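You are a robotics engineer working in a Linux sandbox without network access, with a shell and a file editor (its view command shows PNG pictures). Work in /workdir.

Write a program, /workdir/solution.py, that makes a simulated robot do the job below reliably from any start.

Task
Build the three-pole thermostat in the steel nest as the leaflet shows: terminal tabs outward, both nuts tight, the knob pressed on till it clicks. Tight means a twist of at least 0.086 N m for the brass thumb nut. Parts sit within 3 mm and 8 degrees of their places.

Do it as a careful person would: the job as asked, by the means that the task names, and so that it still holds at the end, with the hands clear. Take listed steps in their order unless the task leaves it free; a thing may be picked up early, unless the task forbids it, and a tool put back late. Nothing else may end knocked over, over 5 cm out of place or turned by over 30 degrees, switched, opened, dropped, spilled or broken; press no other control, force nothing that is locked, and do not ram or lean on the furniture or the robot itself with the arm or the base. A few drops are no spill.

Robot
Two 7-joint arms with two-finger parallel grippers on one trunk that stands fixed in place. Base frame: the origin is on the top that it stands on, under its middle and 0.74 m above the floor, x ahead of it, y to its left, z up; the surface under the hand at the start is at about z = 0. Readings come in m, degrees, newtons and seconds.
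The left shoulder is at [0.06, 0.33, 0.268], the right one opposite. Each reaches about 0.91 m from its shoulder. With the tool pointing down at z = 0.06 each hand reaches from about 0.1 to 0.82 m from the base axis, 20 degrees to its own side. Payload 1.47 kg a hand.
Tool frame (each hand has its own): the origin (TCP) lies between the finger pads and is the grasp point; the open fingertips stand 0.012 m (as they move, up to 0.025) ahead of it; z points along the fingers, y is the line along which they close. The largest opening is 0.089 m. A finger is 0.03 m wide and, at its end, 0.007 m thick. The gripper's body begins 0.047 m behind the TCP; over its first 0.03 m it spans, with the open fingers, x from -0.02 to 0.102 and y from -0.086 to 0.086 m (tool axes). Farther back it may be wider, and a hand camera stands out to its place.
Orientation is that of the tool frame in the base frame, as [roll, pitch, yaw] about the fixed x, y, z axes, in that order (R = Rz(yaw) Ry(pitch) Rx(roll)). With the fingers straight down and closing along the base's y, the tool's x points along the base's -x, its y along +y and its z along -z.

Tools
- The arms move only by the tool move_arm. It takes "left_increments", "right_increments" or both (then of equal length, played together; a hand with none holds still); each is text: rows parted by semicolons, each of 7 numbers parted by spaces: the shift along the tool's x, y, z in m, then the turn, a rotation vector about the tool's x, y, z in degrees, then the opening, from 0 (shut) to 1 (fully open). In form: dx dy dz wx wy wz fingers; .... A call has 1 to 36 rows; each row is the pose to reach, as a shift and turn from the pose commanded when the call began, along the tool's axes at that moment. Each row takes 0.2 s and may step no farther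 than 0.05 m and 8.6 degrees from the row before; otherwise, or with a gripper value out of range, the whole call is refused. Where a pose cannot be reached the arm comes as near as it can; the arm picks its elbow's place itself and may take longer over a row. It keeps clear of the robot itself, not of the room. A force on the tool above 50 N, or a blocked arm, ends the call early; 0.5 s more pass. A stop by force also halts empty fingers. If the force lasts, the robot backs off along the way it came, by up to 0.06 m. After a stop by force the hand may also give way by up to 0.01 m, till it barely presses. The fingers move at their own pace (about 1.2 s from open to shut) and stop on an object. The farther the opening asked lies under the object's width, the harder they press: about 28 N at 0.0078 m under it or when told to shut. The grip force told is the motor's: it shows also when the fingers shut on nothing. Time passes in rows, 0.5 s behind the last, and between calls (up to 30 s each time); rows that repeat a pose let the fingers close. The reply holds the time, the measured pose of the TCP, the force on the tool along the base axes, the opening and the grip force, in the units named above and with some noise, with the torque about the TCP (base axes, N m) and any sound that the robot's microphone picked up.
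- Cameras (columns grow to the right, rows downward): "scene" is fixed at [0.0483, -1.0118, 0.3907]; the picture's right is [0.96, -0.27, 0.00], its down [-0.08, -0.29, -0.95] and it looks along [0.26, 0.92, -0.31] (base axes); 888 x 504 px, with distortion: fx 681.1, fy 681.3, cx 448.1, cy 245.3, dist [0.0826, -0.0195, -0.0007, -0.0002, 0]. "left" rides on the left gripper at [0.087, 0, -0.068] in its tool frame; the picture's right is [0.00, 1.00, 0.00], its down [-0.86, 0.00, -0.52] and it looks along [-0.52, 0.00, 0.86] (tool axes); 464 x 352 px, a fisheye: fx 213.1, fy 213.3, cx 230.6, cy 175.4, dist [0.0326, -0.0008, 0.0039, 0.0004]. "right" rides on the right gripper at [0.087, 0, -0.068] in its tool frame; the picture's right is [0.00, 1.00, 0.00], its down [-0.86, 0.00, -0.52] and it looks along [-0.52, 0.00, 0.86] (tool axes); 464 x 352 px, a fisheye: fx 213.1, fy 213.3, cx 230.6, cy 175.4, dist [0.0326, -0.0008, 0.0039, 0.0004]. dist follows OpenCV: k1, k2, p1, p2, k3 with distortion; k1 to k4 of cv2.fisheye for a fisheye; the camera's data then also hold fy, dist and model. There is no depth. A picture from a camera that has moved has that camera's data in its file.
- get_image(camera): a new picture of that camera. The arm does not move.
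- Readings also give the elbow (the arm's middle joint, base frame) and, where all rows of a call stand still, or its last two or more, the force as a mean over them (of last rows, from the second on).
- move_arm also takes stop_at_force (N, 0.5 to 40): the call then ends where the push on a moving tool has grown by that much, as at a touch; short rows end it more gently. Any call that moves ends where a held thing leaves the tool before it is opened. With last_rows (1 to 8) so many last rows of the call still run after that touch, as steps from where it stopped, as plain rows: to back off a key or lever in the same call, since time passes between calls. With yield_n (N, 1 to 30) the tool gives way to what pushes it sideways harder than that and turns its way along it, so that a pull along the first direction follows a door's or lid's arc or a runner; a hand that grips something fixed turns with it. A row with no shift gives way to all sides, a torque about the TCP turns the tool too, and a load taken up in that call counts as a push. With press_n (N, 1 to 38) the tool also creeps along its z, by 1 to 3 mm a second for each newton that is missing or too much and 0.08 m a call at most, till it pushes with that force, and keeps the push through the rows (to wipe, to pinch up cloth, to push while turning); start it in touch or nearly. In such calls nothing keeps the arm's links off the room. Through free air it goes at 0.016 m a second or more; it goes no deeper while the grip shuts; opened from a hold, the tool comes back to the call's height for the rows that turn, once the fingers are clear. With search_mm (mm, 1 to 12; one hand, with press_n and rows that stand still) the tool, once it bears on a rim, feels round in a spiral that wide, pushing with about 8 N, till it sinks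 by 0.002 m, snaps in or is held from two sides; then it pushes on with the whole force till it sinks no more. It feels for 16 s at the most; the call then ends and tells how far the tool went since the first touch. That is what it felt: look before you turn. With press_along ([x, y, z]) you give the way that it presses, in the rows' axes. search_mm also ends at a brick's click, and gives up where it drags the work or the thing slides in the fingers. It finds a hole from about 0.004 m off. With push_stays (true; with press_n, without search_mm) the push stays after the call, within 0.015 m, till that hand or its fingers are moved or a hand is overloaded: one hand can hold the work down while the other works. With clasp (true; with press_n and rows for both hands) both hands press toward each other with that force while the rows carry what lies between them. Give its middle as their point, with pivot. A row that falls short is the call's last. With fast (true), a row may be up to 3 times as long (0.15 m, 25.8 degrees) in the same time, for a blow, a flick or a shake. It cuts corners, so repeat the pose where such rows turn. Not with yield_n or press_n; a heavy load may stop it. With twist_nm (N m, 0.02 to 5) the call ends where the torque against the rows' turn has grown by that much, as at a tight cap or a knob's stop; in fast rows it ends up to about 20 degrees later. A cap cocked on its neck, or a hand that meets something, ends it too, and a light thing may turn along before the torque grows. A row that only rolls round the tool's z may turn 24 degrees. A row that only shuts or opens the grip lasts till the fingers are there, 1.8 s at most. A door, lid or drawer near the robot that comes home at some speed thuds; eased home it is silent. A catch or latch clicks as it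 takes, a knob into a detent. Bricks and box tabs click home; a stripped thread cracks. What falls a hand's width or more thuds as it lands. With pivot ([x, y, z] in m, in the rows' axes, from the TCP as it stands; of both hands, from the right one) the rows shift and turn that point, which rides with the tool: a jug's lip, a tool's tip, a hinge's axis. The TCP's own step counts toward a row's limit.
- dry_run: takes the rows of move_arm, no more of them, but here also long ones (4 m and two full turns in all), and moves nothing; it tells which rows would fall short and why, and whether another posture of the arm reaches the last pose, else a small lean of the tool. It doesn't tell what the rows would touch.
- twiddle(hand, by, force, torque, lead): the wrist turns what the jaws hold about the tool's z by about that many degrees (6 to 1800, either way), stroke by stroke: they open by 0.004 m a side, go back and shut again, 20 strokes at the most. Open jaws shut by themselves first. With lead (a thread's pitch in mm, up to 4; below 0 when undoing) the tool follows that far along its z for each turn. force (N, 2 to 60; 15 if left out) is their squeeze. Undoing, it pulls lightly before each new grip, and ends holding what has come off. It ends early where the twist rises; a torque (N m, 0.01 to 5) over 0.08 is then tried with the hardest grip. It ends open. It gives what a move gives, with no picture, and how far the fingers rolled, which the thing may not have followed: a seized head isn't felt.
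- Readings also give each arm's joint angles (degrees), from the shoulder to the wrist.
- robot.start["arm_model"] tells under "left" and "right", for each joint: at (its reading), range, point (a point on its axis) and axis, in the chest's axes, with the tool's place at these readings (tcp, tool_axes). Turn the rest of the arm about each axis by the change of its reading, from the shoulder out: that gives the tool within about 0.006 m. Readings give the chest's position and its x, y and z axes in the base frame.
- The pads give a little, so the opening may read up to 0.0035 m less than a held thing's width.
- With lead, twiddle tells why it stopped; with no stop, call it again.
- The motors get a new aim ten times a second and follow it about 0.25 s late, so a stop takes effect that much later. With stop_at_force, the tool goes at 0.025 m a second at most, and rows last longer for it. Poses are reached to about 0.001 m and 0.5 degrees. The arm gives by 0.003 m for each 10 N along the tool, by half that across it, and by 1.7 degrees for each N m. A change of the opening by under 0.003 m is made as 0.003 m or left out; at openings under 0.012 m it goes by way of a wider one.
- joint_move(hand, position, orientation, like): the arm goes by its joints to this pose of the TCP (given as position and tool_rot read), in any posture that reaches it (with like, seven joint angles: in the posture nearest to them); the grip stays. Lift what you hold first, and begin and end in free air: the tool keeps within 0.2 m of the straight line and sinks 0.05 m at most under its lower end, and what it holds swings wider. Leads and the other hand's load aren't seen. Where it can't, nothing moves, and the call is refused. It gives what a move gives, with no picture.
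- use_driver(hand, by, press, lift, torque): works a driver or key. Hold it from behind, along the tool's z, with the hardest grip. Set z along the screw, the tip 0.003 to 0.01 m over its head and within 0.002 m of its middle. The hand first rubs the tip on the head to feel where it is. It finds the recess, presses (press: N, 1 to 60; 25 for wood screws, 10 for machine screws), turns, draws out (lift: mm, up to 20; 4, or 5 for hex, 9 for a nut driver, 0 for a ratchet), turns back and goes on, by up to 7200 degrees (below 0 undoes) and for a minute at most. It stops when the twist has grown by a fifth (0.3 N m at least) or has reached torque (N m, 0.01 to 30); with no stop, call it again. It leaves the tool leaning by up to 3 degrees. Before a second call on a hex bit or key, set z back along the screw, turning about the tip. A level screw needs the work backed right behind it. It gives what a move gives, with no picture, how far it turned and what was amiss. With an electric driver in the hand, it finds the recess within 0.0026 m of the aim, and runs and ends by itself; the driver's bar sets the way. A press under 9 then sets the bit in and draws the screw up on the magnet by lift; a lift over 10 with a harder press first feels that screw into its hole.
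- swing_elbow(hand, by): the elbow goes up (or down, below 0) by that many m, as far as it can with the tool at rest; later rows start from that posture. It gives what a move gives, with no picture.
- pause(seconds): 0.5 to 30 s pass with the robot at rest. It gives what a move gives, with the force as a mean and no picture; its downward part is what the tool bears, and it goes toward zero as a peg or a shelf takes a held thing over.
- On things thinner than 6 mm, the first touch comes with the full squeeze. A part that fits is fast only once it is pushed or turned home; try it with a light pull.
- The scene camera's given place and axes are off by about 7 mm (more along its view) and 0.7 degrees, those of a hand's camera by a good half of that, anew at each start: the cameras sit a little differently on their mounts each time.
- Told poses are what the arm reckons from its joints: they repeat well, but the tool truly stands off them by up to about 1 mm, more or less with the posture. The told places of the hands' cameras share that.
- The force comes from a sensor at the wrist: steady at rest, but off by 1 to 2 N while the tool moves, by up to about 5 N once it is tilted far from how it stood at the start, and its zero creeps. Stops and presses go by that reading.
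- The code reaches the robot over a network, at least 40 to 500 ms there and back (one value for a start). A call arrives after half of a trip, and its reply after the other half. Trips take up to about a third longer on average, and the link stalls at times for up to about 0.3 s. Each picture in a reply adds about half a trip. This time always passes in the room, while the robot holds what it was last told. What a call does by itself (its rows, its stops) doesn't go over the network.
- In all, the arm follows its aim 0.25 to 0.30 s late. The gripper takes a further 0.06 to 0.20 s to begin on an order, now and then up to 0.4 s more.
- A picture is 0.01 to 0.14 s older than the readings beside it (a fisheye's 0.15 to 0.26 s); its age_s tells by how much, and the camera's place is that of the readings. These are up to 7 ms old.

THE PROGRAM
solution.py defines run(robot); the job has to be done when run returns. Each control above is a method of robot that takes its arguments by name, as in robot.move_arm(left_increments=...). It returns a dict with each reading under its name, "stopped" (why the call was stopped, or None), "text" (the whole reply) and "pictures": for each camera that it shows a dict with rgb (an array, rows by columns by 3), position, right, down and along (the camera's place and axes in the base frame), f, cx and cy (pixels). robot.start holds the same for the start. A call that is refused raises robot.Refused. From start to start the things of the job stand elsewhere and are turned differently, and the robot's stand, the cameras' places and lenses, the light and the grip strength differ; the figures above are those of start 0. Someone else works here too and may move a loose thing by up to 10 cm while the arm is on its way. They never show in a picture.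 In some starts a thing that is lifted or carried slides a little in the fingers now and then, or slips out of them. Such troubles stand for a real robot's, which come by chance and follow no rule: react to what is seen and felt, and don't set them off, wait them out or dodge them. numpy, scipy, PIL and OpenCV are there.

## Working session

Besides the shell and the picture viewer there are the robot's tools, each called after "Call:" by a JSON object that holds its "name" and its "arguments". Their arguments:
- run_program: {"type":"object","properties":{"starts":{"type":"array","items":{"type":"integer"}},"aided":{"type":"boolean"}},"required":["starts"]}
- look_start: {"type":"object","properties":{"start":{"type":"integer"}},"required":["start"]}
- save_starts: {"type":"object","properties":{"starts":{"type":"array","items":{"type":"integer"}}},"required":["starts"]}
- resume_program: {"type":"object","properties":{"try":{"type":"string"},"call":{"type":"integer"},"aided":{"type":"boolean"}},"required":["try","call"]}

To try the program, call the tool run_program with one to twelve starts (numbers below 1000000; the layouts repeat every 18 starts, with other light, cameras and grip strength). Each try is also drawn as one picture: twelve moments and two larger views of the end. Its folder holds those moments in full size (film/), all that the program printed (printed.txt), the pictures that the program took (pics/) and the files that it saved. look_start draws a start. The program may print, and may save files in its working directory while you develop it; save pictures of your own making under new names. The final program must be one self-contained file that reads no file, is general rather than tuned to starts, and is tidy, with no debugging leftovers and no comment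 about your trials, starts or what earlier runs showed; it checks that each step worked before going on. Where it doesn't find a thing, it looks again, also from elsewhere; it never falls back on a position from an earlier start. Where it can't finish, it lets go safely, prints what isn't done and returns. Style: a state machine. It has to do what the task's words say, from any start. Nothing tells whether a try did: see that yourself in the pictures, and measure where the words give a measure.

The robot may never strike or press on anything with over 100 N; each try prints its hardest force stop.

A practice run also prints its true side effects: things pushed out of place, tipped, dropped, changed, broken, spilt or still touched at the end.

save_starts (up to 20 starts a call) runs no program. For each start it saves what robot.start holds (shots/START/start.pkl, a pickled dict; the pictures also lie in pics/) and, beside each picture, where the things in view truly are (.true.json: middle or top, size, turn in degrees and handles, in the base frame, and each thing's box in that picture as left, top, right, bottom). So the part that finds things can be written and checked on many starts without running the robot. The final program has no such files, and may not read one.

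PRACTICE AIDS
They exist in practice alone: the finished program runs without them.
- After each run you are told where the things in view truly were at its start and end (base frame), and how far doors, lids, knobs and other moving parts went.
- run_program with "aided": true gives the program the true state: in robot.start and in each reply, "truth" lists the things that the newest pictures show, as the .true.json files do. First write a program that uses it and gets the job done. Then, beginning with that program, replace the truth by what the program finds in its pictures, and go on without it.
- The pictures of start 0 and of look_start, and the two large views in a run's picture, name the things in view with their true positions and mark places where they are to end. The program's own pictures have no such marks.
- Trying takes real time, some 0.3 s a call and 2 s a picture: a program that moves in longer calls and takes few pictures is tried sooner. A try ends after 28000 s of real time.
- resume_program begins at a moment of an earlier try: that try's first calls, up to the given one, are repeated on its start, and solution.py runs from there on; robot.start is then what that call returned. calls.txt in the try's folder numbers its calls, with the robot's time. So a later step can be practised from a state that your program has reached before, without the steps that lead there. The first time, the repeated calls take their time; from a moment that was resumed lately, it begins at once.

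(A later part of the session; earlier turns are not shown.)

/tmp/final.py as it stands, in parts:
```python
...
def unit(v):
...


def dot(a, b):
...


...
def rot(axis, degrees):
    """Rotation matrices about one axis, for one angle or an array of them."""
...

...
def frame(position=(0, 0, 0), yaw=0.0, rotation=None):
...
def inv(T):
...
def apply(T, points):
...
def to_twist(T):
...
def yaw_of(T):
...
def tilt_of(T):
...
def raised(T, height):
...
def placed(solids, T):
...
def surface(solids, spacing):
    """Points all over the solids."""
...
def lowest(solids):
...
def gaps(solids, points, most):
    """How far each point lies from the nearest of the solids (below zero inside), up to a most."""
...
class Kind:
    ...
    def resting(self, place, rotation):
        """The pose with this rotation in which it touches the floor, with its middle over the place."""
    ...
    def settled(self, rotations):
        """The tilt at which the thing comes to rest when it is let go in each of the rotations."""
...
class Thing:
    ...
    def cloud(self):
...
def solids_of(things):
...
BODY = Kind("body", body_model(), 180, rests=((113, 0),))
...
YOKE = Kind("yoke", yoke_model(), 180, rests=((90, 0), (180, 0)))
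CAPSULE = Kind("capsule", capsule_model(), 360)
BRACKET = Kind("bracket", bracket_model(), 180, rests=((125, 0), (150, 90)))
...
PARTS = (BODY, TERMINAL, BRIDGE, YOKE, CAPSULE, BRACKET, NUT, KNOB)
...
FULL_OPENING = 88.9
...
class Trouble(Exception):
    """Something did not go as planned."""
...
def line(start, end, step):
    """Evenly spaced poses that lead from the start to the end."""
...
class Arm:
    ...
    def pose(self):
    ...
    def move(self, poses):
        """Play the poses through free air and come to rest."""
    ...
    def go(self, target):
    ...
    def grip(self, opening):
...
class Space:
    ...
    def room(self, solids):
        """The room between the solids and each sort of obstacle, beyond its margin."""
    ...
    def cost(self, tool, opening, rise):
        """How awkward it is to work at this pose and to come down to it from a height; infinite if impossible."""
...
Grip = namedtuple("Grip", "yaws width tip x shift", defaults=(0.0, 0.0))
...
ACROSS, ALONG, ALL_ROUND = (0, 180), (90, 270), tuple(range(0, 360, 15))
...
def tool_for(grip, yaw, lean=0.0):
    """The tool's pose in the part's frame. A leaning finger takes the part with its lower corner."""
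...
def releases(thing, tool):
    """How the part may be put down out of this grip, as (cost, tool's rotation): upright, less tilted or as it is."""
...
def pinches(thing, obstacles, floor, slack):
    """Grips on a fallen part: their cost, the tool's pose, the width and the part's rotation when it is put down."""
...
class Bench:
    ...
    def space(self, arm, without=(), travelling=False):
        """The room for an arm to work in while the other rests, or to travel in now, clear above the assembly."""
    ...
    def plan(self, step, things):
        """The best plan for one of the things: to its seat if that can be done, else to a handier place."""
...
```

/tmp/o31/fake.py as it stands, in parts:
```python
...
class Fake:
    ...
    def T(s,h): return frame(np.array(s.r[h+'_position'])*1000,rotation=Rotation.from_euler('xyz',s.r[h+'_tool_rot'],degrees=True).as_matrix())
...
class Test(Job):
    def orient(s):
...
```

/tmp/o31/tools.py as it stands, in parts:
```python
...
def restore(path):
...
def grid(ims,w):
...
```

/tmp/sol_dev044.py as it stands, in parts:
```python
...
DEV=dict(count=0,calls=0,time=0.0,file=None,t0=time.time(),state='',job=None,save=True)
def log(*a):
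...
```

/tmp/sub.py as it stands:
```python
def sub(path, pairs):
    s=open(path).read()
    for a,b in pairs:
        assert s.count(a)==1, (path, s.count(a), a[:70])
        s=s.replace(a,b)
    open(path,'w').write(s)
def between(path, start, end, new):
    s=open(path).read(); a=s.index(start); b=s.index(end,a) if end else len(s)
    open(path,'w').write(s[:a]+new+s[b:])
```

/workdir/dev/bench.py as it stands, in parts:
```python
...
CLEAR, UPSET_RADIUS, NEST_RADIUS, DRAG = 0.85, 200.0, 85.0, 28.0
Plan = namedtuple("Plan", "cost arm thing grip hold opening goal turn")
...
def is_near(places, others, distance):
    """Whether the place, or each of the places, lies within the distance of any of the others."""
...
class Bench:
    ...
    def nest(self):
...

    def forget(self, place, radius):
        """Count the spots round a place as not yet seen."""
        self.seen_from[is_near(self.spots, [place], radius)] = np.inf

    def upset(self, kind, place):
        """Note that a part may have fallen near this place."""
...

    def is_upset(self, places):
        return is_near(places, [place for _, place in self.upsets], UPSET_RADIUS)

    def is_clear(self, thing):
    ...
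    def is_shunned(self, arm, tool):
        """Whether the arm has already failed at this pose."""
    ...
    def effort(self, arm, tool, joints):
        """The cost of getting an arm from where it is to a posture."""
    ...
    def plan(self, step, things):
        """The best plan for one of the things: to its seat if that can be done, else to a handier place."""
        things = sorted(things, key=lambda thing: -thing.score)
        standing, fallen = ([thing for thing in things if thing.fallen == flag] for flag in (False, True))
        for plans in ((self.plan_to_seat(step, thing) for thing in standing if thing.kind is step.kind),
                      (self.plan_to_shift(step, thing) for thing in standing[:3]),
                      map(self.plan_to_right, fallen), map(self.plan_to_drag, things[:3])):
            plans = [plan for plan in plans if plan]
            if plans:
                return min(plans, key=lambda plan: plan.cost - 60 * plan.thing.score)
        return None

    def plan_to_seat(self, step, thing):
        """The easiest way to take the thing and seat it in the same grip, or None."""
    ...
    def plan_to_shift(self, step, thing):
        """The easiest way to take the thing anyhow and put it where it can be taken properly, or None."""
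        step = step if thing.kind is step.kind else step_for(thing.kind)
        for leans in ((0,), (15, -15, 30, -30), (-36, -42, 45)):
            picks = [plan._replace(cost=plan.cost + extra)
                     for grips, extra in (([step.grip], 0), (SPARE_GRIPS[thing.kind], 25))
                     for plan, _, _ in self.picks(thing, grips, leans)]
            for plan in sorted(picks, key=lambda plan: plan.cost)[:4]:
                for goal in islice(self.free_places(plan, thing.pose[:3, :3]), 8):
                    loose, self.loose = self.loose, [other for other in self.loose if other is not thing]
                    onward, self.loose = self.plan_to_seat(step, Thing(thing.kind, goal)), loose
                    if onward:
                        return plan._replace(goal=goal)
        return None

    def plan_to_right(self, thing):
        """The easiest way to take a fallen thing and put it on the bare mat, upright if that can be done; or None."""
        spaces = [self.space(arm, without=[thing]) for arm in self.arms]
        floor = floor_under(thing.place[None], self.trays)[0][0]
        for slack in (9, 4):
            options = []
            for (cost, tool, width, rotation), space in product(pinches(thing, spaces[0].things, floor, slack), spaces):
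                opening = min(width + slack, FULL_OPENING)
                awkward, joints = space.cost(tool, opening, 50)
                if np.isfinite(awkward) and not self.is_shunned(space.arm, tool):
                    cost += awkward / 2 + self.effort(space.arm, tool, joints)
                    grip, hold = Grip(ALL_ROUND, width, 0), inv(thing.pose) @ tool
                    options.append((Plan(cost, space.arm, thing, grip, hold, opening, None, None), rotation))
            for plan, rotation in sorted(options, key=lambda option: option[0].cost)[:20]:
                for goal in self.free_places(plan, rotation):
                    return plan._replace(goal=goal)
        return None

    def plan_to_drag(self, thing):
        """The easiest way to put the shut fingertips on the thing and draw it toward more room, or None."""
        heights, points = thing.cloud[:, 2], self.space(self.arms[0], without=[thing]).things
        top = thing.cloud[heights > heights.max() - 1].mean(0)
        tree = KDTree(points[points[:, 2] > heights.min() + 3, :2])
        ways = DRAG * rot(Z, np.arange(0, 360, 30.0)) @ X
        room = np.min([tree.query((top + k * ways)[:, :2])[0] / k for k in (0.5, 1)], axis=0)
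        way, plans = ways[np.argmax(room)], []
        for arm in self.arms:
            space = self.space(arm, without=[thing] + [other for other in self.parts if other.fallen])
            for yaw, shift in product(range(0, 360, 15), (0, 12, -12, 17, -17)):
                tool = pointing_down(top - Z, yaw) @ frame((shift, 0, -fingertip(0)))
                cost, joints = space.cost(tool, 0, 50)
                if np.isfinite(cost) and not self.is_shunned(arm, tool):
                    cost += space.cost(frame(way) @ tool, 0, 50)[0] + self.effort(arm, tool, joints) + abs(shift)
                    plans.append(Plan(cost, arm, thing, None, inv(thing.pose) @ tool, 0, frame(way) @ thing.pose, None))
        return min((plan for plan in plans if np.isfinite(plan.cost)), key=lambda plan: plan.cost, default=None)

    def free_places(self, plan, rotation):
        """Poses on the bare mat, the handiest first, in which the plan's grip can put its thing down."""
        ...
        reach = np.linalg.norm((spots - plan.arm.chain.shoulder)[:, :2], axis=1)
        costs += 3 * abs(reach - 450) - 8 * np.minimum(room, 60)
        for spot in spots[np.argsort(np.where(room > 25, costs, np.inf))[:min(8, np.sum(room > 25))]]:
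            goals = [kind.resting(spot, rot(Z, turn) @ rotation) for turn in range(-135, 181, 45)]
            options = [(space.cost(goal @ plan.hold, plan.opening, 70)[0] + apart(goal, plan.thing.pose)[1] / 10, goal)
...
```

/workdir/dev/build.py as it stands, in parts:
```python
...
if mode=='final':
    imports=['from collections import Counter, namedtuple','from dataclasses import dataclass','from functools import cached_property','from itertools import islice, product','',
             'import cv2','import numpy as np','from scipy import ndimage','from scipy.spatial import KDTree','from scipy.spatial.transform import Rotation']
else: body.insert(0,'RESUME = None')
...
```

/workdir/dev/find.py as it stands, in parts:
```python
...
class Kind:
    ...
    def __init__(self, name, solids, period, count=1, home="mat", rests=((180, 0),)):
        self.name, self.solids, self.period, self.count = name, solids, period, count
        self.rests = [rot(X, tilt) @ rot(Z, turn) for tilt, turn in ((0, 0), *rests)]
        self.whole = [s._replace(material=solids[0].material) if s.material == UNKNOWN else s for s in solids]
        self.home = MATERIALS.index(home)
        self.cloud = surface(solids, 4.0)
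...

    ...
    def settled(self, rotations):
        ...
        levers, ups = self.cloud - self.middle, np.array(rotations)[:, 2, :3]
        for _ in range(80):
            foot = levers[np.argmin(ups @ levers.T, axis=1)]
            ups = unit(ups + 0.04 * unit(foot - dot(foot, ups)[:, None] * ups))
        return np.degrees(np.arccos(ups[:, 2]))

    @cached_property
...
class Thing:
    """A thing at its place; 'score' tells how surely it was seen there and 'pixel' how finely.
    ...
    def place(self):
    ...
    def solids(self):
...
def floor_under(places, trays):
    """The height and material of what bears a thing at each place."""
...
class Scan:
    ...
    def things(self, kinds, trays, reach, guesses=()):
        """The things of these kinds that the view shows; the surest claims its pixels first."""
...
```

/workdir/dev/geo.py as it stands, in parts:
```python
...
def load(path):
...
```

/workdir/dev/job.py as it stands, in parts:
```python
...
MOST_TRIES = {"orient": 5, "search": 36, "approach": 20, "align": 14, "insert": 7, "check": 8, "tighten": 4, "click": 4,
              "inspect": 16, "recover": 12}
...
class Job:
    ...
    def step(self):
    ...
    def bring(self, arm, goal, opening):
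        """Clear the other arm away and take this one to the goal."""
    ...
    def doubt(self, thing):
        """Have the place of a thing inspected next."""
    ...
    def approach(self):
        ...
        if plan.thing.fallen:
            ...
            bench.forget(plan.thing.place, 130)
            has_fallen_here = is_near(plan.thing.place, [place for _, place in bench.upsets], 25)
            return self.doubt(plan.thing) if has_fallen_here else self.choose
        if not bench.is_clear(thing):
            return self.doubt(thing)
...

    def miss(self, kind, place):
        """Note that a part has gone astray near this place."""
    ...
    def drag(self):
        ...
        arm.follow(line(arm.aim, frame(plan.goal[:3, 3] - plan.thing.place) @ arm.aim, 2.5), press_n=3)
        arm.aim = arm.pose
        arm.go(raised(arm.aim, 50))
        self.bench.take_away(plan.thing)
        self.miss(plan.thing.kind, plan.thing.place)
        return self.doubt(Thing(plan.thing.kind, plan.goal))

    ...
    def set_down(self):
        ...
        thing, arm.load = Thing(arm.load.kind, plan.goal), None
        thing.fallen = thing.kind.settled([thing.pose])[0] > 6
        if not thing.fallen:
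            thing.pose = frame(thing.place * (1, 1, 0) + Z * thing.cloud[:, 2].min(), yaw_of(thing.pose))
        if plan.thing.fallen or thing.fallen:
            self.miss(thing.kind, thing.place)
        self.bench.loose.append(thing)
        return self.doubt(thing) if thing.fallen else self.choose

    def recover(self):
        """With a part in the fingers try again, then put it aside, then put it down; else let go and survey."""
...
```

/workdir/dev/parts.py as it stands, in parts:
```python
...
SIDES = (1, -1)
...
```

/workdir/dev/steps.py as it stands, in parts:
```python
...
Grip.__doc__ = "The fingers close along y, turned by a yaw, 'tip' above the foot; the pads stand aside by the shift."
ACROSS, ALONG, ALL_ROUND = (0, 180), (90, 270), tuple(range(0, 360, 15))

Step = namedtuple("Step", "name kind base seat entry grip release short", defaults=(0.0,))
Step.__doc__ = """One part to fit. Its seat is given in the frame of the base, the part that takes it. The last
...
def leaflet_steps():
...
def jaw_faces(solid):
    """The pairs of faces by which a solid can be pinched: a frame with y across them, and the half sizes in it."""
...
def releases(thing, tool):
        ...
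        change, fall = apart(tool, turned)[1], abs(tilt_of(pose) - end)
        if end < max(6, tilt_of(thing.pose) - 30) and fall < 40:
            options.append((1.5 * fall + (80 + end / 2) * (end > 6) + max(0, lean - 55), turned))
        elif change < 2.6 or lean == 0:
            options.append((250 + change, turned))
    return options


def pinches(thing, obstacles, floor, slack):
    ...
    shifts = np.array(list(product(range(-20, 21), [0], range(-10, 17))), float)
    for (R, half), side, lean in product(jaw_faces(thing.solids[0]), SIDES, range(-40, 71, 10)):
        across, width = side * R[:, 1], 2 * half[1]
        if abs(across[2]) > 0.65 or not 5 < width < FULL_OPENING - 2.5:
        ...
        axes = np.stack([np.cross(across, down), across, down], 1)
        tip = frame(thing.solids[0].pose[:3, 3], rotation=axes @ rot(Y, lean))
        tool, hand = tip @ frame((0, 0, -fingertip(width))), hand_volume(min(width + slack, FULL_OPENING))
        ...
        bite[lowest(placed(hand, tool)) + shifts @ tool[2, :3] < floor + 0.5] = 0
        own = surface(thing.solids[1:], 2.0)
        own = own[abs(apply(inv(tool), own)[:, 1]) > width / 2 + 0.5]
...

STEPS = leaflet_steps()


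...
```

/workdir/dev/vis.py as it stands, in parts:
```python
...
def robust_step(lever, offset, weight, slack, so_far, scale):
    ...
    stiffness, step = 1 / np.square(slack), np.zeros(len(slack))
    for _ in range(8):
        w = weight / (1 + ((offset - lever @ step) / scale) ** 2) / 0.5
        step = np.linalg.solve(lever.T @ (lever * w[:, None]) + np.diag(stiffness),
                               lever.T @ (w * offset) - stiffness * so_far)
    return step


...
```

```bash
cd /workdir/dev; cat tools.py; cat tright.py | head -40; ls ../runs/045_start241/*.pkl | sed -n 8,22p | xargs -n1 basename | tr '\n' ' '; echo; grep -n "picture" ../runs/045_start238/log.txt | awk '$2>395 && $2<470' | cut -c1-70
```

```text
from kinds import *
import pickle, json, glob, time
np.set_printoptions(precision=2,suppress=True,linewidth=190)
KINDS={k.name:k for k in TRAYS+PARTS}
OFF=dict(terminal=(0,5,0),capsule=(0,-2.5,0))
def poses(things):
    out=[]
    for t in things:
        k=t['name'].split()[-1]
        if k in KINDS: out.append((k,frame((t['centre'][0]*1000,t['centre'][1]*1000,t['foot_top_z'][0]*1000),t['yaw'])@frame(OFF.get(k,(0,0,0)))))
    return out
def layout(n):
    seen={}
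    for c in ('scene','left','right'):
        for t in json.load(open(f'/workdir/shots/{n%18}/pics/000_{c}.true.json'))['things']: seen[(t['name'],tuple(t['centre']))]=t
    return poses(seen.values())
def campose(p):
    u,_,vt=np.linalg.svd(np.array([p["right"],p["down"],p["along"]],float).T)
    return frame(np.array(p["position"],float)*1000,rotation=u@vt)
def start_view(n,h):
    s=pickle.load(open(f'/workdir/shots/{n}/start.pkl','rb'))
    T=frame(np.array(s[h+'_position'])*1000,rotation=Rotation.from_euler('xyz',s[h+'_tool_rot'],degrees=True).as_matrix())
    return View(s['pictures'][h],T,inv(T)@campose(s['pictures'][h]),finger_model(88.9)+knuckle_model(88.9))
def restore(path):
    d=pickle.load(open(path,'rb')); v=View.__new__(View); v.__dict__.update(d)
    v.rgb=(cv2.imdecode(v.rgb,1) if v.rgb.ndim<3 else v.rgb).astype(np.float32)
    v.hand=[Solid(*s) for s in d.get('hand',d.get('fingers'))]
    K=dict(KINDS,nest=NEST)
    for k in ('load','assembly','loose'):
        if k in d: setattr(v,k,[Thing(K[n],*r) for n,*r in d[k]])
    for k in ('furniture','other'):
        if k in d: setattr(v,k,[Solid(*s) for s in d[k]])
    return v
def overlay(v,solids,others=(),n=480):
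    E=visible_edges(v,solids,others); s,wt=measure(v,E,2)
    px,_=v.project(surface(solids,5))
    lo=px.min(0)-10; hi=px.max(0)+10; zoom=n/max(hi-lo); lo=(lo+hi)/2-n/zoom/2; px,_=v.project(E.point)
    im=cv2.warpAffine(v.rgb,np.array([[1/zoom,0,lo[0]],[0,1/zoom,lo[1]]]),(n,n),flags=cv2.INTER_CUBIC|cv2.WARP_INVERSE_MAP)
    im=(255*(im.clip(0,255)/255)**0.7).astype(np.uint8)
    for i,a in enumerate((px-lo)*zoom if len(s) else []):
        cv2.circle(im,(int(a[0]*16),int(a[1]*16)),16,(0,255,255) if abs(s[i])<1 and wt[i]>0.1 else (255,0,0),-1,cv2.LINE_AA,4)
    return np.ascontiguousarray(im[::-1,::-1,::-1])
def grid(ims,w):
    ims=list(ims)
    while len(ims)%w: ims.append(np.zeros_like(ims[0]))
    return np.vstack([np.hstack(ims[i:i+w]) for i in range(0,len(ims),w)])
from fake import *
from multiprocessing import Pool
def work(a):
    n,seed=a; rng=np.random.default_rng(seed)
    DEV['save']=False; r=Fake(n); r.swings=0; r.width=0; j=Test(r); j.n=n; j.notes=[]; DEV['job']=j; j.orient(); b=j.bench
    out=[]
    for kind in (TERMINAL,BRIDGE,NUT,KNOB):
        homes=[t for t in b.loose if t.kind is kind]; old=homes[0]; b.loose.remove(old)
        for rest in kind.rests[1:]:
            if kind in(TERMINAL,BRIDGE,NUT) and rest[2,2]<-0.99: continue
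            for _ in range(200):
                u=rng.uniform(0,1); p=(old.place*u+b.nest.place*(1-u)+rng.normal(0,35,3))*(1,1,0); p[2]=floor_under(p[None],b.trays)[0][0]
                th=Thing(kind,kind.resting(p,rot(Z,rng.uniform(0,360))@rest),fallen=True)
                if gaps([s for s in solids_of(b.loose)+b.fixed_solids],th.cloud+0.5*Z,5).min()>0: break
            b.loose.append(th); t0=time.time(); first=th; steps=[]
            for k in range(4):
                plan=b.plan_to_right(th)
                if not plan: steps.append('NONE'); break
                lean=lambda T: np.degrees(np.arctan2(T[2,0],-T[2,2]))
                steps.append('%s%.0f w%.0f %.0f>%.0f t%.0f'%(plan.arm.name[0],plan.cost,plan.grip.width,lean(th.pose@plan.hold),lean(plan.goal@plan.hold),tilt_of(plan.goal)))
                b.loose.remove(th); th=Thing(kind,plan.goal,fallen=True); b.loose.append(th)
                if kind.settled([plan.goal])[0]<6: break
                i=np.argmax([(plan.goal[2,:3]@q[2]) if kind.period==360 else -abs(tilt_of(plan.goal)-np.degrees(np.arccos(q[2,2])))-(0 if not kind.period else 40*abs(abs(plan.goal[2,0])-abs(q[2,0]))) for q in kind.rests])
                up=kind.rests[i][2].copy()
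                if not kind.period: up=np.r_[unit(plan.goal[2,:2])*np.hypot(*up[:2]),up[2]]
                elif kind.period==180 and up[:2]@plan.goal[2,:2]<0: up[:2]*=-1
                R=Rotation.align_vectors([Z],[plan.goal[:3,:3]@up])[0].as_matrix()@plan.goal[:3,:3]
                th.pose=kind.resting(apply(plan.goal,kind.middle)*(1,1,0),R)
                if tilt_of(th.pose)<1: break
            b.loose.remove(th)
            room=gaps([s for t in b.loose+b.assembly for s in (t.solids[1:] if t.kind in TRAYS else t.solids)],first.cloud,60).min()
            out.append('%2d %s t%.0f %s at %s z%.0f room %.0f: %s %.0fs'%(n,kind.name[:4],tilt_of(first.pose),rest[2,:2].round(1),first.place[:2].round(),p[2],room,' | '.join(steps),time.time()-t0))
        b.loose.append(old)
    return out
if __name__=='__main__':
    with Pool(2) as p:
        for o in p.imap(work,[(int(n),int(n)) for n in sys.argv[1:]]): print('\n'.join(o),flush=True)
008_calibrate.pkl 009_approach.pkl 010_approach.pkl 011_survey.pkl 012_search.pkl 013_search.pkl 014_search.pkl 015_inspect.pkl 016_inspect.pkl 017_inspect.pkl 018_approach.pkl 019_inspect.pkl 020_inspect.pkl 021_inspect.pkl 022_approach.pkl 
485: 400  723.2       picture 049_survey wall 751 cpu 68
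493: 404  732.3       picture 050_inspect wall 760 cpu 71
497: 409  743.5       picture 051_inspect wall 770 cpu 73
501: 414  754.3       picture 052_inspect wall 779 cpu 75
509: 418  771.2       picture 053_approach wall 810 cpu 85
527: 434  807.7       picture 054_inspect wall 845 cpu 88
531: 437  816.0       picture 055_inspect wall 852 cpu 90
535: 440  824.0       picture 056_inspect wall 859 cpu 92
545: 444  841.1       picture 057_approach wall 876 cpu 100
561: 459  876.5       picture 058_inspect wall 907 cpu 103
565: 462  885.1       picture 059_inspect wall 914 cpu 105
569: 465  893.1       picture 060_inspect wall 922 cpu 107
579: 469  910.4       picture 061_approach wall 943 cpu 115
```

```bash
cd /workdir/dev; OMP_NUM_THREADS=1 python - <<'E'
from tools import *
ims=[]
for p in ('045_start241/011_survey','045_start241/016_inspect','045_start241/018_approach','045_start238/053_approach','045_start238/055_inspect','045_start238/057_approach'):
    v=restore('/workdir/runs/%s.pkl'%p); ims.append(np.ascontiguousarray((255*(v.rgb/255)**0.75).astype(np.uint8)[::-1,::-1,::-1]))
cv2.imwrite('/tmp/a.png',grid(ims,3))
E
```

```text
(no output)
```

View /tmp/a.png

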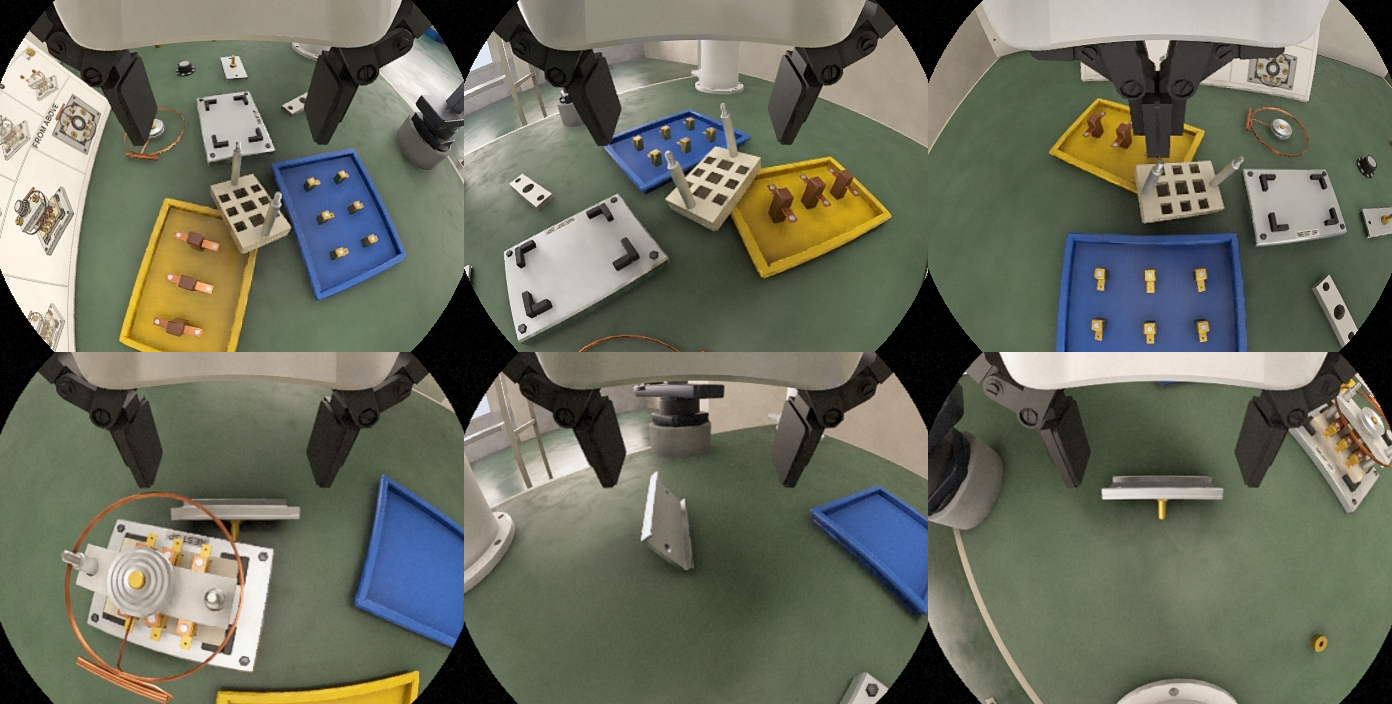

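```bash
cd /workdir/dev; cat > tstate.py <<'E'
from fake import *
def state(n,path):
    DEV['save']=False; r=Fake(n%18); r.swings=0; r.width=0; j=Test(r); j.n=n%18; j.notes=[]; DEV['job']=j; j.orient(); b=j.bench
    v=restore('/workdir/runs/%s.pkl'%path); b.loose=v.loose; b.assembly=v.assembly; return j,b
lean=lambda T: np.degrees(np.arctan2(T[2,0],-T[2,2]))
def tell(plan): return plan and '%s%.0f w%s %.0f>%.0f t%.0f goal %s y%.0f'%(plan.arm.name[0],plan.cost,plan.grip and plan.grip.width,lean(plan.thing.pose@plan.hold),lean(plan.goal@plan.hold),tilt_of(plan.goal),plan.goal[:2,3].round(),yaw_of(plan.goal))
E
OMP_NUM_THREADS=1 python - <<'E'
from tstate import *
j,b=state(241,'045_start241/018_approach')
th=[t for t in b.loose if t.fallen][0]; print(to_twist(th.pose))
sp=[b.space(a,without=[th]) for a in b.arms]
t0=time.time(); P=list(pinches(th,sp[0].things,0,9)); print(len(P),time.time()-t0)
for c,tool,w,R in sorted(P,key=lambda p:p[0])[:5]: print(round(c),w,lean(tool).round(),tilt_of(frame(rotation=R)).round(),[s.cost(tool,w+9,50)[0] for s in sp])
P=list(pinches(th,np.zeros((0,3)),0,9)); print(len(P))
print([ (round(c),round(lean(T))) for c,T in releases(th,th.pose@tool_for(Grip(ACROSS,54,6),0))])
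j,b=state(238,'045_start238/057_approach')
th=[t for t in b.loose if t.fallen][0]; print(to_twist(th.pose))
sp=[b.space(a,without=[th]) for a in b.arms]
t0=time.time(); P=list(pinches(th,sp[0].things,0,9)); print(len(P),time.time()-t0)
for c,tool,w,R in sorted(P,key=lambda p:p[0])[:14]: print(round(c),w,lean(tool).round(),tilt_of(frame(rotation=R)).round(),[round(min(999,s.cost(tool,min(w+9,88.9),50)[0])) for s in sp])
print(BRACKET.middle,[(t,BRACKET.settled([rot(X,float(t))])[0].round()) for t in range(40,130,5)])
E
```

```text
[343.87  43.01  12.04   4.26 -16.84 100.85]
8 0.7513763904571533
114 82.0 70.0 9.0 [inf, inf]
117 82.0 70.0 14.0 [inf, inf]
119 82.0 70.0 19.0 [inf, inf]
122 82.0 70.0 24.0 [inf, inf]
129 82.0 70.0 29.0 [inf, inf]
8
[(58, -40), (50, -35), (43, -30), (35, -25), (28, -20), (20, -15), (12, -10), (5, -5), (2, 0), (5, 5), (12, 10), (20, 15), (28, 20), (35, 25), (43, 30), (50, 35), (58, 40)]
[ 175.03 -136.34   20.98  122.43  -37.26  -18.55]
153 0.3171989917755127
77 86.0 70.0 22.0 [999, 999]
79 86.0 70.0 27.0 [999, 999]
84 86.0 70.0 32.0 [999, 999]
85 86.0 -30.0 27.0 [999, 999]
86 86.0 60.0 32.0 [999, 999]
87 86.0 -30.0 32.0 [999, 999]
89 86.0 -30.0 37.0 [999, 999]
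91 86.0 60.0 37.0 [999, 999]
91 86.0 70.0 37.0 [999, 999]
94 86.0 -20.0 37.0 [999, 999]
95 86.0 -40.0 32.0 [999, 999]
99 86.0 -40.0 22.0 [999, 999]
99 86.0 -40.0 37.0 [999, 999]
102 86.0 -40.0 27.0 [999, 999]
[0.  0.  7.7] [(40, 1.0), (45, 1.0), (50, 0.0), (55, 11.0), (60, 29.0), (65, 51.0), (70, 75.0), (75, 90.0), (80, 90.0), (85, 90.0), (90, 90.0), (95, 109.0), (100, 126.0), (105, 125.0), (110, 126.0), (115, 125.0), (120, 126.0), (125, 125.0)]
```

```bash
cd /workdir/dev; cat xrec.py; cat xtop.py | head -50
```

```text
from job import *
DROPS = {}
MOST_TRIES["search"] = 10
_find_leaflet = find_leaflet
def find_leaflet(views, nest):
    return _find_leaflet(views, nest) if len(views) > 8 else None
class Dropper(Job):
    def carry(self):
        arm, bench, rng = self.arm, self.bench, self.rng
        if DROPS.get(self.step.name) and arm.load.kind is self.step.kind and self.plan.turn is not None:
            mode = DROPS.pop(self.step.name)
            if mode == "seat":
                super().carry()
                arm.go(frame(rot(Z, rng.uniform(0, 360)) @ X * rng.uniform(0, 35) + Z * rng.uniform(12, 25)) @ arm.aim)
                way = unit((arm.aim[:3, 3] - self.source[:3, 3]) * (1, 1, 0)) / 3
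            else:
                arm.go(raised(arm.aim, rng.uniform(95, 135) - arm.aim[2, 3]))
                way = (bench.nest.place - arm.aim[:3, 3]) * (1, 1, 0); far = np.linalg.norm(way); way = rot(Z, rng.uniform(-30, 30)) @ way / far
                if mode == "mid":
                    arm.go(frame(way * rng.uniform(0.3, 1) * np.clip(far - 110, 1, 200)) @ arm.aim)
                else:
                    way = Z / 2
            arm.opening = arm.width + rng.choice([4, 12])
            log("DROPPING", self.step.name, mode, arm.aim[:3, 3])
            arm.move(line(arm.aim, frame(way * 30) @ arm.aim @ frame(yaw=rng.uniform(-10, 10)), 16))
            arm.grip(0)
            raise Trouble("let go on purpose")
        return super().carry()
    def go_on(self):
        log("DONE", self.step.name, dict(self.tries))
        return super().go_on()
    def give_up(self):
        log("give_up", self.step.name, dict(self.tries))
        if self.arm.load or self.step.kind in (BODY, BRACKET, YOKE):
            return super().give_up()
        self.todo.pop(0); self.bench.shunned.clear(); self.bench.suspects.clear(); self.tries.clear(); self.hints = []
        return self.choose
def run(robot):
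    DEV["file"] = open("log.txt", "w"); DEV["most"] = 4200
    job = Dropper(robot); DEV["job"] = job
    job.rng = rng = np.random.default_rng(int(robot.start["right_joint angles"][0] * 10) % 1000 + 7)
    for name in ("terminal 1", "terminal 5", "bridge 2", str(rng.choice(["yoke", "capsule", "bracket"])), "nut 1", "nut 2", "knob"):
        DROPS[name] = str(rng.choice(["source", "mid", "seat"]))
    log("DROPS", DROPS)
    job.run(job.orient)
from job import *
MOST_TRIES["search"] = 10
class Toppler(Job):
    def grasp(self):
        bench, thing = self.bench, self.plan.thing
        if self.plan.turn is None:
            return super().grasp()
        log("DONE", self.step.name, dict(self.tries))
        self.tries.clear(); bench.shunned.clear()
        grip, lean = (Grip(ALONG, 6, 17), -36) if thing.kind is BRACKET else (Grip(ALONG, 8.5, 40, 35), -20)
        options = []
        for plan, _, space in bench.picks(thing, [grip], (lean,)) if self.rounds else []:
            for spot in bench.spots[np.argsort(np.linalg.norm(bench.spots - thing.place, axis=1))[:40:3]]:
                if bench.from_nest(spot) < 170 or np.linalg.norm(space.things[:, :2] - spot[:2], axis=1).min() < 90: continue
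                for yaw in range(0, 360, 30):
                    tool = pointing_down(spot * (1, 1, 0) + 70 * Z, yaw, 68)
                    tool = raised(tool, 6 - min(lowest(placed(hand_volume(FULL_OPENING), tool)), apply(tool @ inv(plan.hold), thing.kind.cloud)[:, 2].min()))
                    cost = space.cost(tool, FULL_OPENING, 60)[0]
                    if np.isfinite(cost): options.append((cost + plan.cost + np.linalg.norm(spot - thing.place) / 10, plan, tool))
        if not options:
            self.todo = []
            return self.choose
        self.rounds -= 1
        _, self.plan, tool = min(options, key=lambda o: o[0])
        self.bring(self.plan.arm, raised(thing.pose @ self.plan.hold, 75), self.plan.opening)
        super().grasp()
        arm = self.arm
        self.bring(arm, raised(tool, 50), 0); arm.go(tool)
        log("DROPPING", thing.kind.name, arm.aim[:3, 3], tilt_of(arm.aim @ arm.load.pose))
        arm.grip(arm.width + 30)
        self.miss(thing.kind, (arm.aim @ arm.load.pose)[:3, 3])
        arm.load = None
        arm.go(arm.aim @ frame((0, 0, -45)))
        arm.go(raised(arm.aim, 70))
        return self.recover
    def give_up(self):
        log("give_up", self.step.name, dict(self.tries))
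        return super().give_up()
def run(robot):
    DEV["file"] = open("log.txt", "w"); DEV["most"] = 1800
    job = Toppler(robot); DEV["job"] = job
    job.rng = rng = np.random.default_rng(int(robot.start["right_joint angles"][0] * 10) % 1000 + 7)
    job.todo = [step_for([BRACKET, BRACKET, BODY][rng.integers(3)])]; job.rounds = 2
    job.run(job.orient)
```

```bash
cd /workdir/dev; PYTHONPATH=/tmp python - <<'E'
from sub import *
sub('find.py',[("""        self.rests = [rot(X, tilt) @ rot(Z, turn) for tilt, turn in ((0, 0), *rests)]
""","""        self.rests = [rot(X, tilt) @ rot(Z, turn) for tilt, turn in ((0, 0), *rests)]
        self.tilts = np.unique([0, 180, *(tilt for tilt, _ in rests)])
"""),
("""        for _ in range(80):
            foot = levers[np.argmin(ups @ levers.T, axis=1)]
            ups = unit(ups + 0.04 * unit(foot - dot(foot, ups)[:, None] * ups))
        return np.degrees(np.arccos(ups[:, 2]))
""","""        for _ in range(160):
            foot = levers[np.argmin(ups @ levers.T, axis=1)]
            ups = unit(ups + 0.04 * unit(foot - dot(foot, ups)[:, None] * ups))
        return self.tilts[np.searchsorted(self.tilts, np.degrees(np.arccos(ups[:, 2])) - 6)]
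""")])
sub('steps.py',[("""        if end < max(6, tilt_of(thing.pose) - 30) and fall < 40:
            options.append((1.5 * fall + (80 + end / 2) * (end > 6) + max(0, lean - 55), turned))
        elif change < 2.6 or lean == 0:
            options.append((250 + change, turned))
""","""        if end <= max(0, tilt_of(thing.pose) - 30) and fall < (40 if thing.kind.small else 56):
            options.append((1.5 * fall + (80 + end / 2) * (end > 0) + max(0, lean - 55), turned))
        elif change < 2.6 or lean == 0:
            options.append((NO_GAIN + change, turned))
"""),
("""ACROSS, ALONG, ALL_ROUND = (0, 180), (90, 270), tuple(range(0, 360, 15))
""","""ACROSS, ALONG, ALL_ROUND = (0, 180), (90, 270), tuple(range(0, 360, 15))
NO_GAIN = 400.0
"""),
("""    for (R, half), side, lean in product(jaw_faces(thing.solids[0]), SIDES, range(-40, 71, 10)):
""","""    bulk, *rest = [solid for solid in thing.solids if solid.half.min() > 0.2]
    for (R, half), side, lean in product(jaw_faces(bulk), SIDES, range(-40, 71, 10)):
"""),
("frame(thing.solids[0].pose[:3, 3], rotation=axes","frame(bulk.pose[:3, 3], rotation=axes"),
("own = surface(thing.solids[1:], 2.0)","own = surface(rest, 2.0)")])
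between('bench.py',"    def plan_to_right(self, thing):","    def plan_to_drag(",'''    def plan_to_right(self, thing):
        """The easiest way to take a fallen thing to the bare mat: nearer to upright, or where that can be done next."""
        plans = self.pinch_plans(thing)
        first = next(plans, None)
        if first and first.cost > NO_GAIN:
            for plan in islice(chain([first], plans), 0, 48, 2):
                with self.leaving_out(thing):
                    onward = next(self.pinch_plans(Thing(thing.kind, plan.goal, fallen=True), NO_GAIN), None)
                if onward:
                    return plan
        return first

    def pinch_plans(self, thing, dearest=np.inf):
        """The ways to pinch a fallen thing and put it on the bare mat, the best first."""
        spaces = [self.space(arm, without=[thing]) for arm in self.arms]
        floor = floor_under(thing.place[None], self.trays)[0][0]
        for slack in (9, 4):
            options = []
            grips = [grip for grip in pinches(thing, spaces[0].things, floor, slack) if grip[0] < dearest]
            for (cost, tool, width, rotation), space in product(grips, spaces):
                opening = min(width + slack, FULL_OPENING)
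                awkward, joints = space.cost(tool, opening, 50)
                if np.isfinite(awkward) and not self.is_shunned(space.arm, tool):
                    cost += awkward / 2 + self.effort(space.arm, tool, joints)
                    grip, hold = Grip(ALL_ROUND, width, 0), inv(thing.pose) @ tool
                    options.append((Plan(cost, space.arm, thing, grip, hold, opening, None, None), rotation))
            options.sort(key=lambda option: option[0].cost)
            for gains in (True, False):
                for plan, rotation in [option for option in options if (option[0].cost < NO_GAIN) == gains][:16]:
                    yield from (plan._replace(goal=goal) for goal in self.free_places(plan, rotation))

''')
sub('bench.py',[("from itertools import islice\n","from contextlib import contextmanager\nfrom itertools import chain, islice\n"),
("""                for goal in islice(self.free_places(plan, thing.pose[:3, :3]), 8):
                    loose, self.loose = self.loose, [other for other in self.loose if other is not thing]
                    onward, self.loose = self.plan_to_seat(step, Thing(thing.kind, goal)), loose
                    if onward:
                        return plan._replace(goal=goal)
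""","""                for goal in islice(self.free_places(plan, rot(Z, yaw_of(thing.pose))), 8):
                    with self.leaving_out(thing):
                        if self.plan_to_seat(step, Thing(thing.kind, goal)):
                            return plan._replace(goal=goal)
"""),
("""    def forget(self, place, radius):""","""    @contextmanager
    def leaving_out(self, thing):
        \"\"\"The bench as it will be once the thing has been taken.\"\"\"
        loose, self.loose = self.loose, [other for other in self.loose if other is not thing]
        yield
        self.loose = loose

    def forget(self, place, radius):"""),
("""                      map(self.plan_to_right, fallen), map(self.plan_to_drag, things[:3])):
""","""                      map(self.plan_to_right, fallen),
                      (self.plan_to_shift(step, thing) for thing in fallen if tilt_of(thing.pose) < 25),
                      map(self.plan_to_drag, things[:3])):
"""),
("""        way, plans = ways[np.argmax(room)], []
""","""        room[is_near(top + ways, [pose[:3, 3] for _, pose in self.shunned], DRAG - 6)] /= 4
        way, plans = ways[np.argmax(room)], []
"""),
("""        for spot in spots[np.argsort(np.where(room > 25, costs, np.inf))[:min(8, np.sum(room > 25))]]:
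            goals""","""        for _ in range(8):
            if room.max() < 25:
                return
            spot = spots[np.argmin(np.where(room < 25, np.inf, costs))]
            room[is_near(spots, [spot], 60)] = 0
            goals""")])
sub('job.py',[("""        arm.aim = arm.pose
        arm.go(raised(arm.aim, 50))
""","""        arm.aim = arm.pose
        self.bench.shunned.append((arm, arm.aim))
        arm.go(raised(arm.aim, 50))
"""),
("""        thing.fallen = thing.kind.settled([thing.pose])[0] > 6
""","""        thing.fallen = thing.kind.settled([thing.pose])[0] > 0
"""),
("""            self.miss(thing.kind, thing.place)
        self.bench.loose.append(thing)
""","""            self.miss(thing.kind, thing.place)
        if tilt_of(thing.pose) > 20:
            self.bench.shunned.append((arm, tool))
        self.bench.loose.append(thing)
""")])
E
sed -i "s/'from dataclasses import dataclass'/'from contextlib import contextmanager','from dataclasses import dataclass'/; s/import islice, product/import chain, islice, product/" build.py
grep -n "tilt_of(thing.pose) > 20" -B12 job.py | head -30
OMP_NUM_THREADS=1 python - <<'E'
from tstate import *
for k in PARTS: print(k.name,k.tilts,[int(k.settled([R])[0]) for R in k.rests],[int(k.settled([rot(X,float(t))])[0]) for t in range(10,180,10)])
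for n,p in ((241,'045_start241/018_approach'),(238,'045_start238/053_approach'),(238,'045_start238/057_approach')):
    j,b=state(n,p); th=[t for t in b.loose if t.fallen][0]
    t0=time.time(); print(tell(b.plan_to_right(th)),'%.1f'%(time.time()-t0))
    if n==241: t0=time.time(); print(tell(b.plan_to_shift(STEPS[0],th)),'%.1f'%(time.time()-t0))
E
```

```text
390-        tool = plan.goal @ inv(arm.load.pose)
391-        arm.feel(raised(tool, HOVER + 3), 6, step=5)
392-        arm.feel(raised(tool, -5), 5)
393-        if (arm.pose - tool)[2, 3] > 9 and self.mishaps < 5:
394-            raise Trouble(f"the place for the {arm.load.kind.name} is not free")
395-        arm.grip(plan.opening)
396-        thing, arm.load = Thing(arm.load.kind, plan.goal), None
397-        thing.fallen = thing.kind.settled([thing.pose])[0] > 0
398-        if not thing.fallen:
399-            thing.pose = frame(thing.place * (1, 1, 0) + Z * thing.cloud[:, 2].min(), yaw_of(thing.pose))
400-        if plan.thing.fallen or thing.fallen:
401-            self.miss(thing.kind, thing.place)
402:        if tilt_of(thing.pose) > 20:
body [  0 113 180] [0, 113] [0, 0, 0, 0, 0, 0, 113, 113, 113, 113, 113, 113, 113, 113, 113, 113, 113]
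terminal [  0  35  90 138 180] [0, 35, 90, 90, 90, 138, 180] [0, 0, 35, 35, 35, 35, 35, 35, 138, 138, 138, 138, 138, 138, 138, 180, 180]
bridge [  0  49  90 147 180] [0, 49, 90, 147, 180] [0, 0, 49, 49, 49, 49, 49, 49, 49, 49, 147, 147, 147, 147, 147, 180, 180]
yoke [  0  90 180] [0, 90, 180] [0, 0, 0, 0, 0, 90, 90, 90, 90, 90, 180, 180, 180, 180, 180, 180, 180]
capsule [  0 180] [0, 180] [0, 0, 0, 0, 0, 0, 0, 0, 180, 180, 180, 180, 180, 180, 180, 180, 180]
bracket [  0 125 150 180] [0, 125, 150] [0, 0, 0, 0, 0, 0, 125, 125, 125, 125, 125, 125, 125, 125, 125, 125, 125]
nut [  0  90 180] [0, 90, 180] [0, 0, 0, 0, 0, 90, 90, 90, 90, 90, 90, 90, 180, 180, 180, 180, 180]
knob [  0 107 180] [0, 107, 180] [0, 0, 0, 0, 0, 0, 107, 107, 107, 107, 107, 107, 180, 180, 180, 180, 180]
l45 w81.9 -0>10 t1 goal [492. 305.] y147 15.8
l38 w8.5 -6>0 t0 goal [492. 305.] y147 2.1
r457 w86.0 -10>-10 t127 goal [ 496. -355.] y56 6.3
l447 w86.0 -0>-0 t127 goal [ 186. -123.] y-124 4.7
```

```bash
cd /workdir/dev; PYTHONPATH=/tmp python - <<'E'
from sub import *
sub('job.py',[("""        if tilt_of(thing.pose) > 20:
            self.bench.shunned.append((arm, tool))
""","")])
sub('bench.py',[("""        costs += 3 * abs(reach - 450) - 8 * np.minimum(room, 60)
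""","""        costs += 3 * abs(reach - 450) - 8 * np.minimum(room, 60) + 200 * self.is_upset(spots, 45)
"""),
("""    def is_upset(self, places):
        return is_near(places, [place for _, place in self.upsets], UPSET_RADIUS)
""","""    def is_upset(self, places, radius=UPSET_RADIUS):
        return is_near(places, [place for _, place in self.upsets], radius)
"""),
("""                    cost += awkward / 2 + self.effort(space.arm, tool, joints)
""","""                    cost += awkward / 2 + self.effort(space.arm, tool, joints) + 4 * (width + slack - opening)
""")])
sub('job.py',[("""            has_fallen_here = is_near(plan.thing.place, [place for _, place in bench.upsets], 25)
            return self.doubt(plan.thing) if has_fallen_here else self.choose
""","""            return self.doubt(plan.thing) if bench.is_upset(plan.thing.place, 25) else self.choose
""")])
E
cat > tbig.py <<'E'
from tstate import *
from multiprocessing import Pool
def work(a):
    n,seed=a; rng=np.random.default_rng(seed)
    DEV['save']=False; r=Fake(n); r.swings=0; r.width=0; j=Test(r); j.n=n; j.notes=[]; DEV['job']=j; j.orient(); b=j.bench
    out=[]
    for kind in (BODY,YOKE,CAPSULE,BRACKET):
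        old=[t for t in b.loose if t.kind is kind][0]; b.loose.remove(old)
        for rest in kind.rests[1:2]:
            for _ in range(400):
                u=rng.uniform(0,1); p=(old.place*u+b.nest.place*(1-u)+rng.normal(0,35,3))*(1,1,0); p[2]=floor_under(p[None],b.trays)[0][0]
                th=Thing(kind,kind.resting(p,rot(Z,rng.uniform(0,360))@rest),fallen=True)
                if gaps([s for s in solids_of(b.loose)+b.fixed_solids],th.cloud+0.5*Z,5).min()>0: break
            b.loose.append(th); t0=time.time(); first=th; steps=[]; b.upsets=[]
            for k in range(4):
                plan=b.plan_to_right(th)
                if not plan: steps.append('NONE'); break
                steps.append(tell(plan).split(' goal')[0])
                b.loose.remove(th); th=Thing(kind,plan.goal,fallen=True); b.loose.append(th); b.upset(kind,th.place)
                end=kind.settled([plan.goal])[0]
                if end==0: break
                up=plan.goal[2,:3].copy(); up=np.r_[unit(up[:2])*np.sin(np.radians(end)),np.cos(np.radians(end))]
                R=Rotation.align_vectors([Z],[plan.goal[:3,:3]@up])[0].as_matrix()@plan.goal[:3,:3]
                th.pose=kind.resting(apply(plan.goal,kind.middle)*(1,1,0),R)
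            b.loose.remove(th)
            out.append('%2d %s t%.0f at %s: %s %.0fs'%(n,kind.name[:4],tilt_of(first.pose),first.place[:2].round(),' | '.join(steps),time.time()-t0))
    return out
if __name__=='__main__':
    with Pool(2) as p:
        for o in p.imap(work,[(int(n),int(n)) for n in sys.argv[1:]]): print('\n'.join(o),flush=True)
E
OMP_NUM_THREADS=1 timeout 560 python tbig.py 0 3 4 5 7 10
```

```text
 0 body t113 at [281. 242.]: l86 w81.9 -40>70 t3 9s
 0 yoke t90 at [ 248. -304.]: r157 w86.0 10>70 t30 3s
 0 caps t180 at [ 366. -313.]: r445 w32.1 0>0 t180 | r437 w32.1 -0>0 t180 | r439 w32.1 -0>0 t180 | r440 w32.1 -0>0 t180 536s
 0 brac t125 at [ 325. -394.]: r145 w86.0 -30>70 t25 2s
```

```bash
cd /workdir/dev; PYTHONPATH=/tmp python - <<'E'
from sub import *
sub('bench.py',[("""        if first and first.cost > NO_GAIN:
""","""        if first and first.cost > NO_GAIN and can_gain(Thing(thing.kind, first.goal)):
""")])
sub('steps.py',[("""STEPS = leaflet_steps()
""","""def can_gain(thing):
    \"\"\"Whether a fallen part could be brought nearer to upright if it had room all round.\"\"\"
    return any(cost < NO_GAIN for cost, *_ in pinches(thing, np.zeros((0, 3)), 0, 9))


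STEPS = leaflet_steps()
""")])
E
sed -i 's/for kind in (BODY,YOKE,CAPSULE,BRACKET)/for kind in (BODY,YOKE,BRACKET,BRACKET)/; s/old=\[t for t in b.loose if t.kind is kind\]\[0\]; b.loose.remove(old)/old=[t for t in b.loose if t.kind is kind][0]; b.loose.remove(old)/; s/^            out.append(\(.*\))$/            out.append(\1)\n        if kind is BRACKET: b.loose.append(old)/' tbig.py
OMP_NUM_THREADS=1 timeout 560 python tbig.py 3 4 5 7 10 11 12 1
```

```text
 3 body t113 at [509. -56.]: r110 w81.9 50>-30 t33 11s
 3 yoke t90 at [339. 146.]: l87 w86.0 70>-15 t5 3s
 3 brac t125 at [299. -27.]: l146 w86.0 70>-30 t25 3s
 3 brac t125 at [277.  14.]: r159 w86.0 -30>60 t35 3s
 4 body t113 at [493. 195.]: l87 w81.9 -40>70 t3 9s
 4 yoke t90 at [ 513. -394.]: r95 w86.0 -30>55 t5 2s
 4 brac t125 at [ 263. -172.]: r132 w86.0 -30>70 t25 2s
 4 brac t125 at [ 253. -205.]: r129 w86.0 -30>70 t25 2s
 5 body t113 at [ 174. -146.]: l144 w81.9 -0>70 t43 9s
 5 yoke t90 at [402. 106.]: l88 w86.0 -20>60 t10 4s
 5 brac t125 at [699.  21.]: l169 w86.0 0>70 t55 1s
 5 brac t125 at [660. -47.]: l135 w86.0 -20>70 t35 1s
 7 body t113 at [294. 139.]: l93 w81.9 -40>70 t3 9s
 7 yoke t90 at [216. -82.]: r94 w86.0 -20>60 t10 4s
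 7 brac t125 at [ 263. -194.]: r138 w86.0 70>-30 t25 3s
 7 brac t125 at [ 224. -203.]: r136 w86.0 -30>70 t25 2s
10 body t113 at [239. 343.]: l90 w81.9 -40>70 t3 8s
10 yoke t90 at [419.   1.]: l110 w86.0 -10>65 t15 5s
10 brac t125 at [ 299. -108.]: r158 w86.0 -30>60 t35 3s
10 brac t125 at [249. -56.]: r161 w86.0 70>-30 t25 3s
11 body t113 at [302. 275.]: r135 w81.9 -10>70 t33 9s
11 yoke t90 at [228. -76.]: r96 w86.0 -20>60 t10 5s
11 brac t125 at [410. -45.]: r162 w86.0 -30>60 t35 3s
11 brac t125 at [405. -50.]: r154 w86.0 40>-35 t50 3s
12 body t113 at [414.  14.]: l84 w81.9 -40>70 t3 9s
12 yoke t90 at [ 375. -189.]: r93 w86.0 -30>55 t5 3s
12 brac t125 at [ 239. -310.]: r127 w86.0 70>-30 t25 2s
12 brac t125 at [ 239. -264.]: r124 w86.0 70>-30 t25 2s
 1 body t113 at [408. 201.]: l80 w81.9 -40>70 t3 10s
 1 yoke t90 at [ 367. -266.]: r96 w86.0 -30>55 t5 4s
 1 brac t125 at [ 435. -184.]: r142 w86.0 -20>70 t35 1s
 1 brac t125 at [ 397. -227.]: r127 w86.0 70>-30 t25 1s
```

```bash
cd /workdir/dev; cat > xbig.py <<'E'
from job import *
DROPS = {}
MOST_TRIES["search"] = 12
class Dropper(Job):
    def carry(self):
        arm, bench, rng = self.arm, self.bench, self.rng
        if DROPS.get(self.step.name) and arm.load.kind is self.step.kind and self.plan.turn is not None:
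            DROPS[self.step.name] -= 1
            log("DONE", self.step.name, dict(self.tries)); self.tries.clear()
            tool = self.plan.goal @ inv(arm.load.pose)
            way = (self.source[:3, 3] - self.plan.goal[:3, 3]) * (1, 1, 0); far = np.linalg.norm(way); way = rot(Z, rng.uniform(-15, 15)) @ way / far
            d = rng.uniform(0, min(far, 230))
            top = max(t.cloud[:, 2].max() for t in bench.assembly)
            low = max(rng.choice([55, 100]), top + 12 if d < 170 else 0)
            tool = frame(way * (d + 20)) @ tool
            tool = raised(tool, low - lowest(placed(arm.load.solids, tool)))
            self.bring(arm, tool, 0)
            arm.opening = min(arm.width + rng.choice([2, 4, 10]), FULL_OPENING)
            log("DROPPING", self.step.name, round(d), low, arm.aim[:3, 3])
            arm.move(line(arm.aim, frame(-way * 40) @ arm.aim @ frame(yaw=rng.uniform(-15, 15)), 16))
            arm.grip(0)
            raise Trouble("let go on purpose")
        return super().carry()
    def go_on(self):
        log("DONE", self.step.name, dict(self.tries))
        return super().go_on()
    def give_up(self):
        log("give_up", self.step.name, dict(self.tries))
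        return super().give_up()
def run(robot):
    DEV["file"] = open("log.txt", "w"); DEV["most"] = 3600
    job = Dropper(robot); DEV["job"] = job
    job.rng = rng = np.random.default_rng(int(robot.start["right_joint angles"][0] * 10) % 1000 + 11)
    DROPS.update({"switch body": 2, "yoke": 1, "capsule": 1, "bracket": 2})
    job.todo = job.todo[:-3]
    job.run(job.orient)
E
python build.py exp xbig
```

```text
(no output)
```

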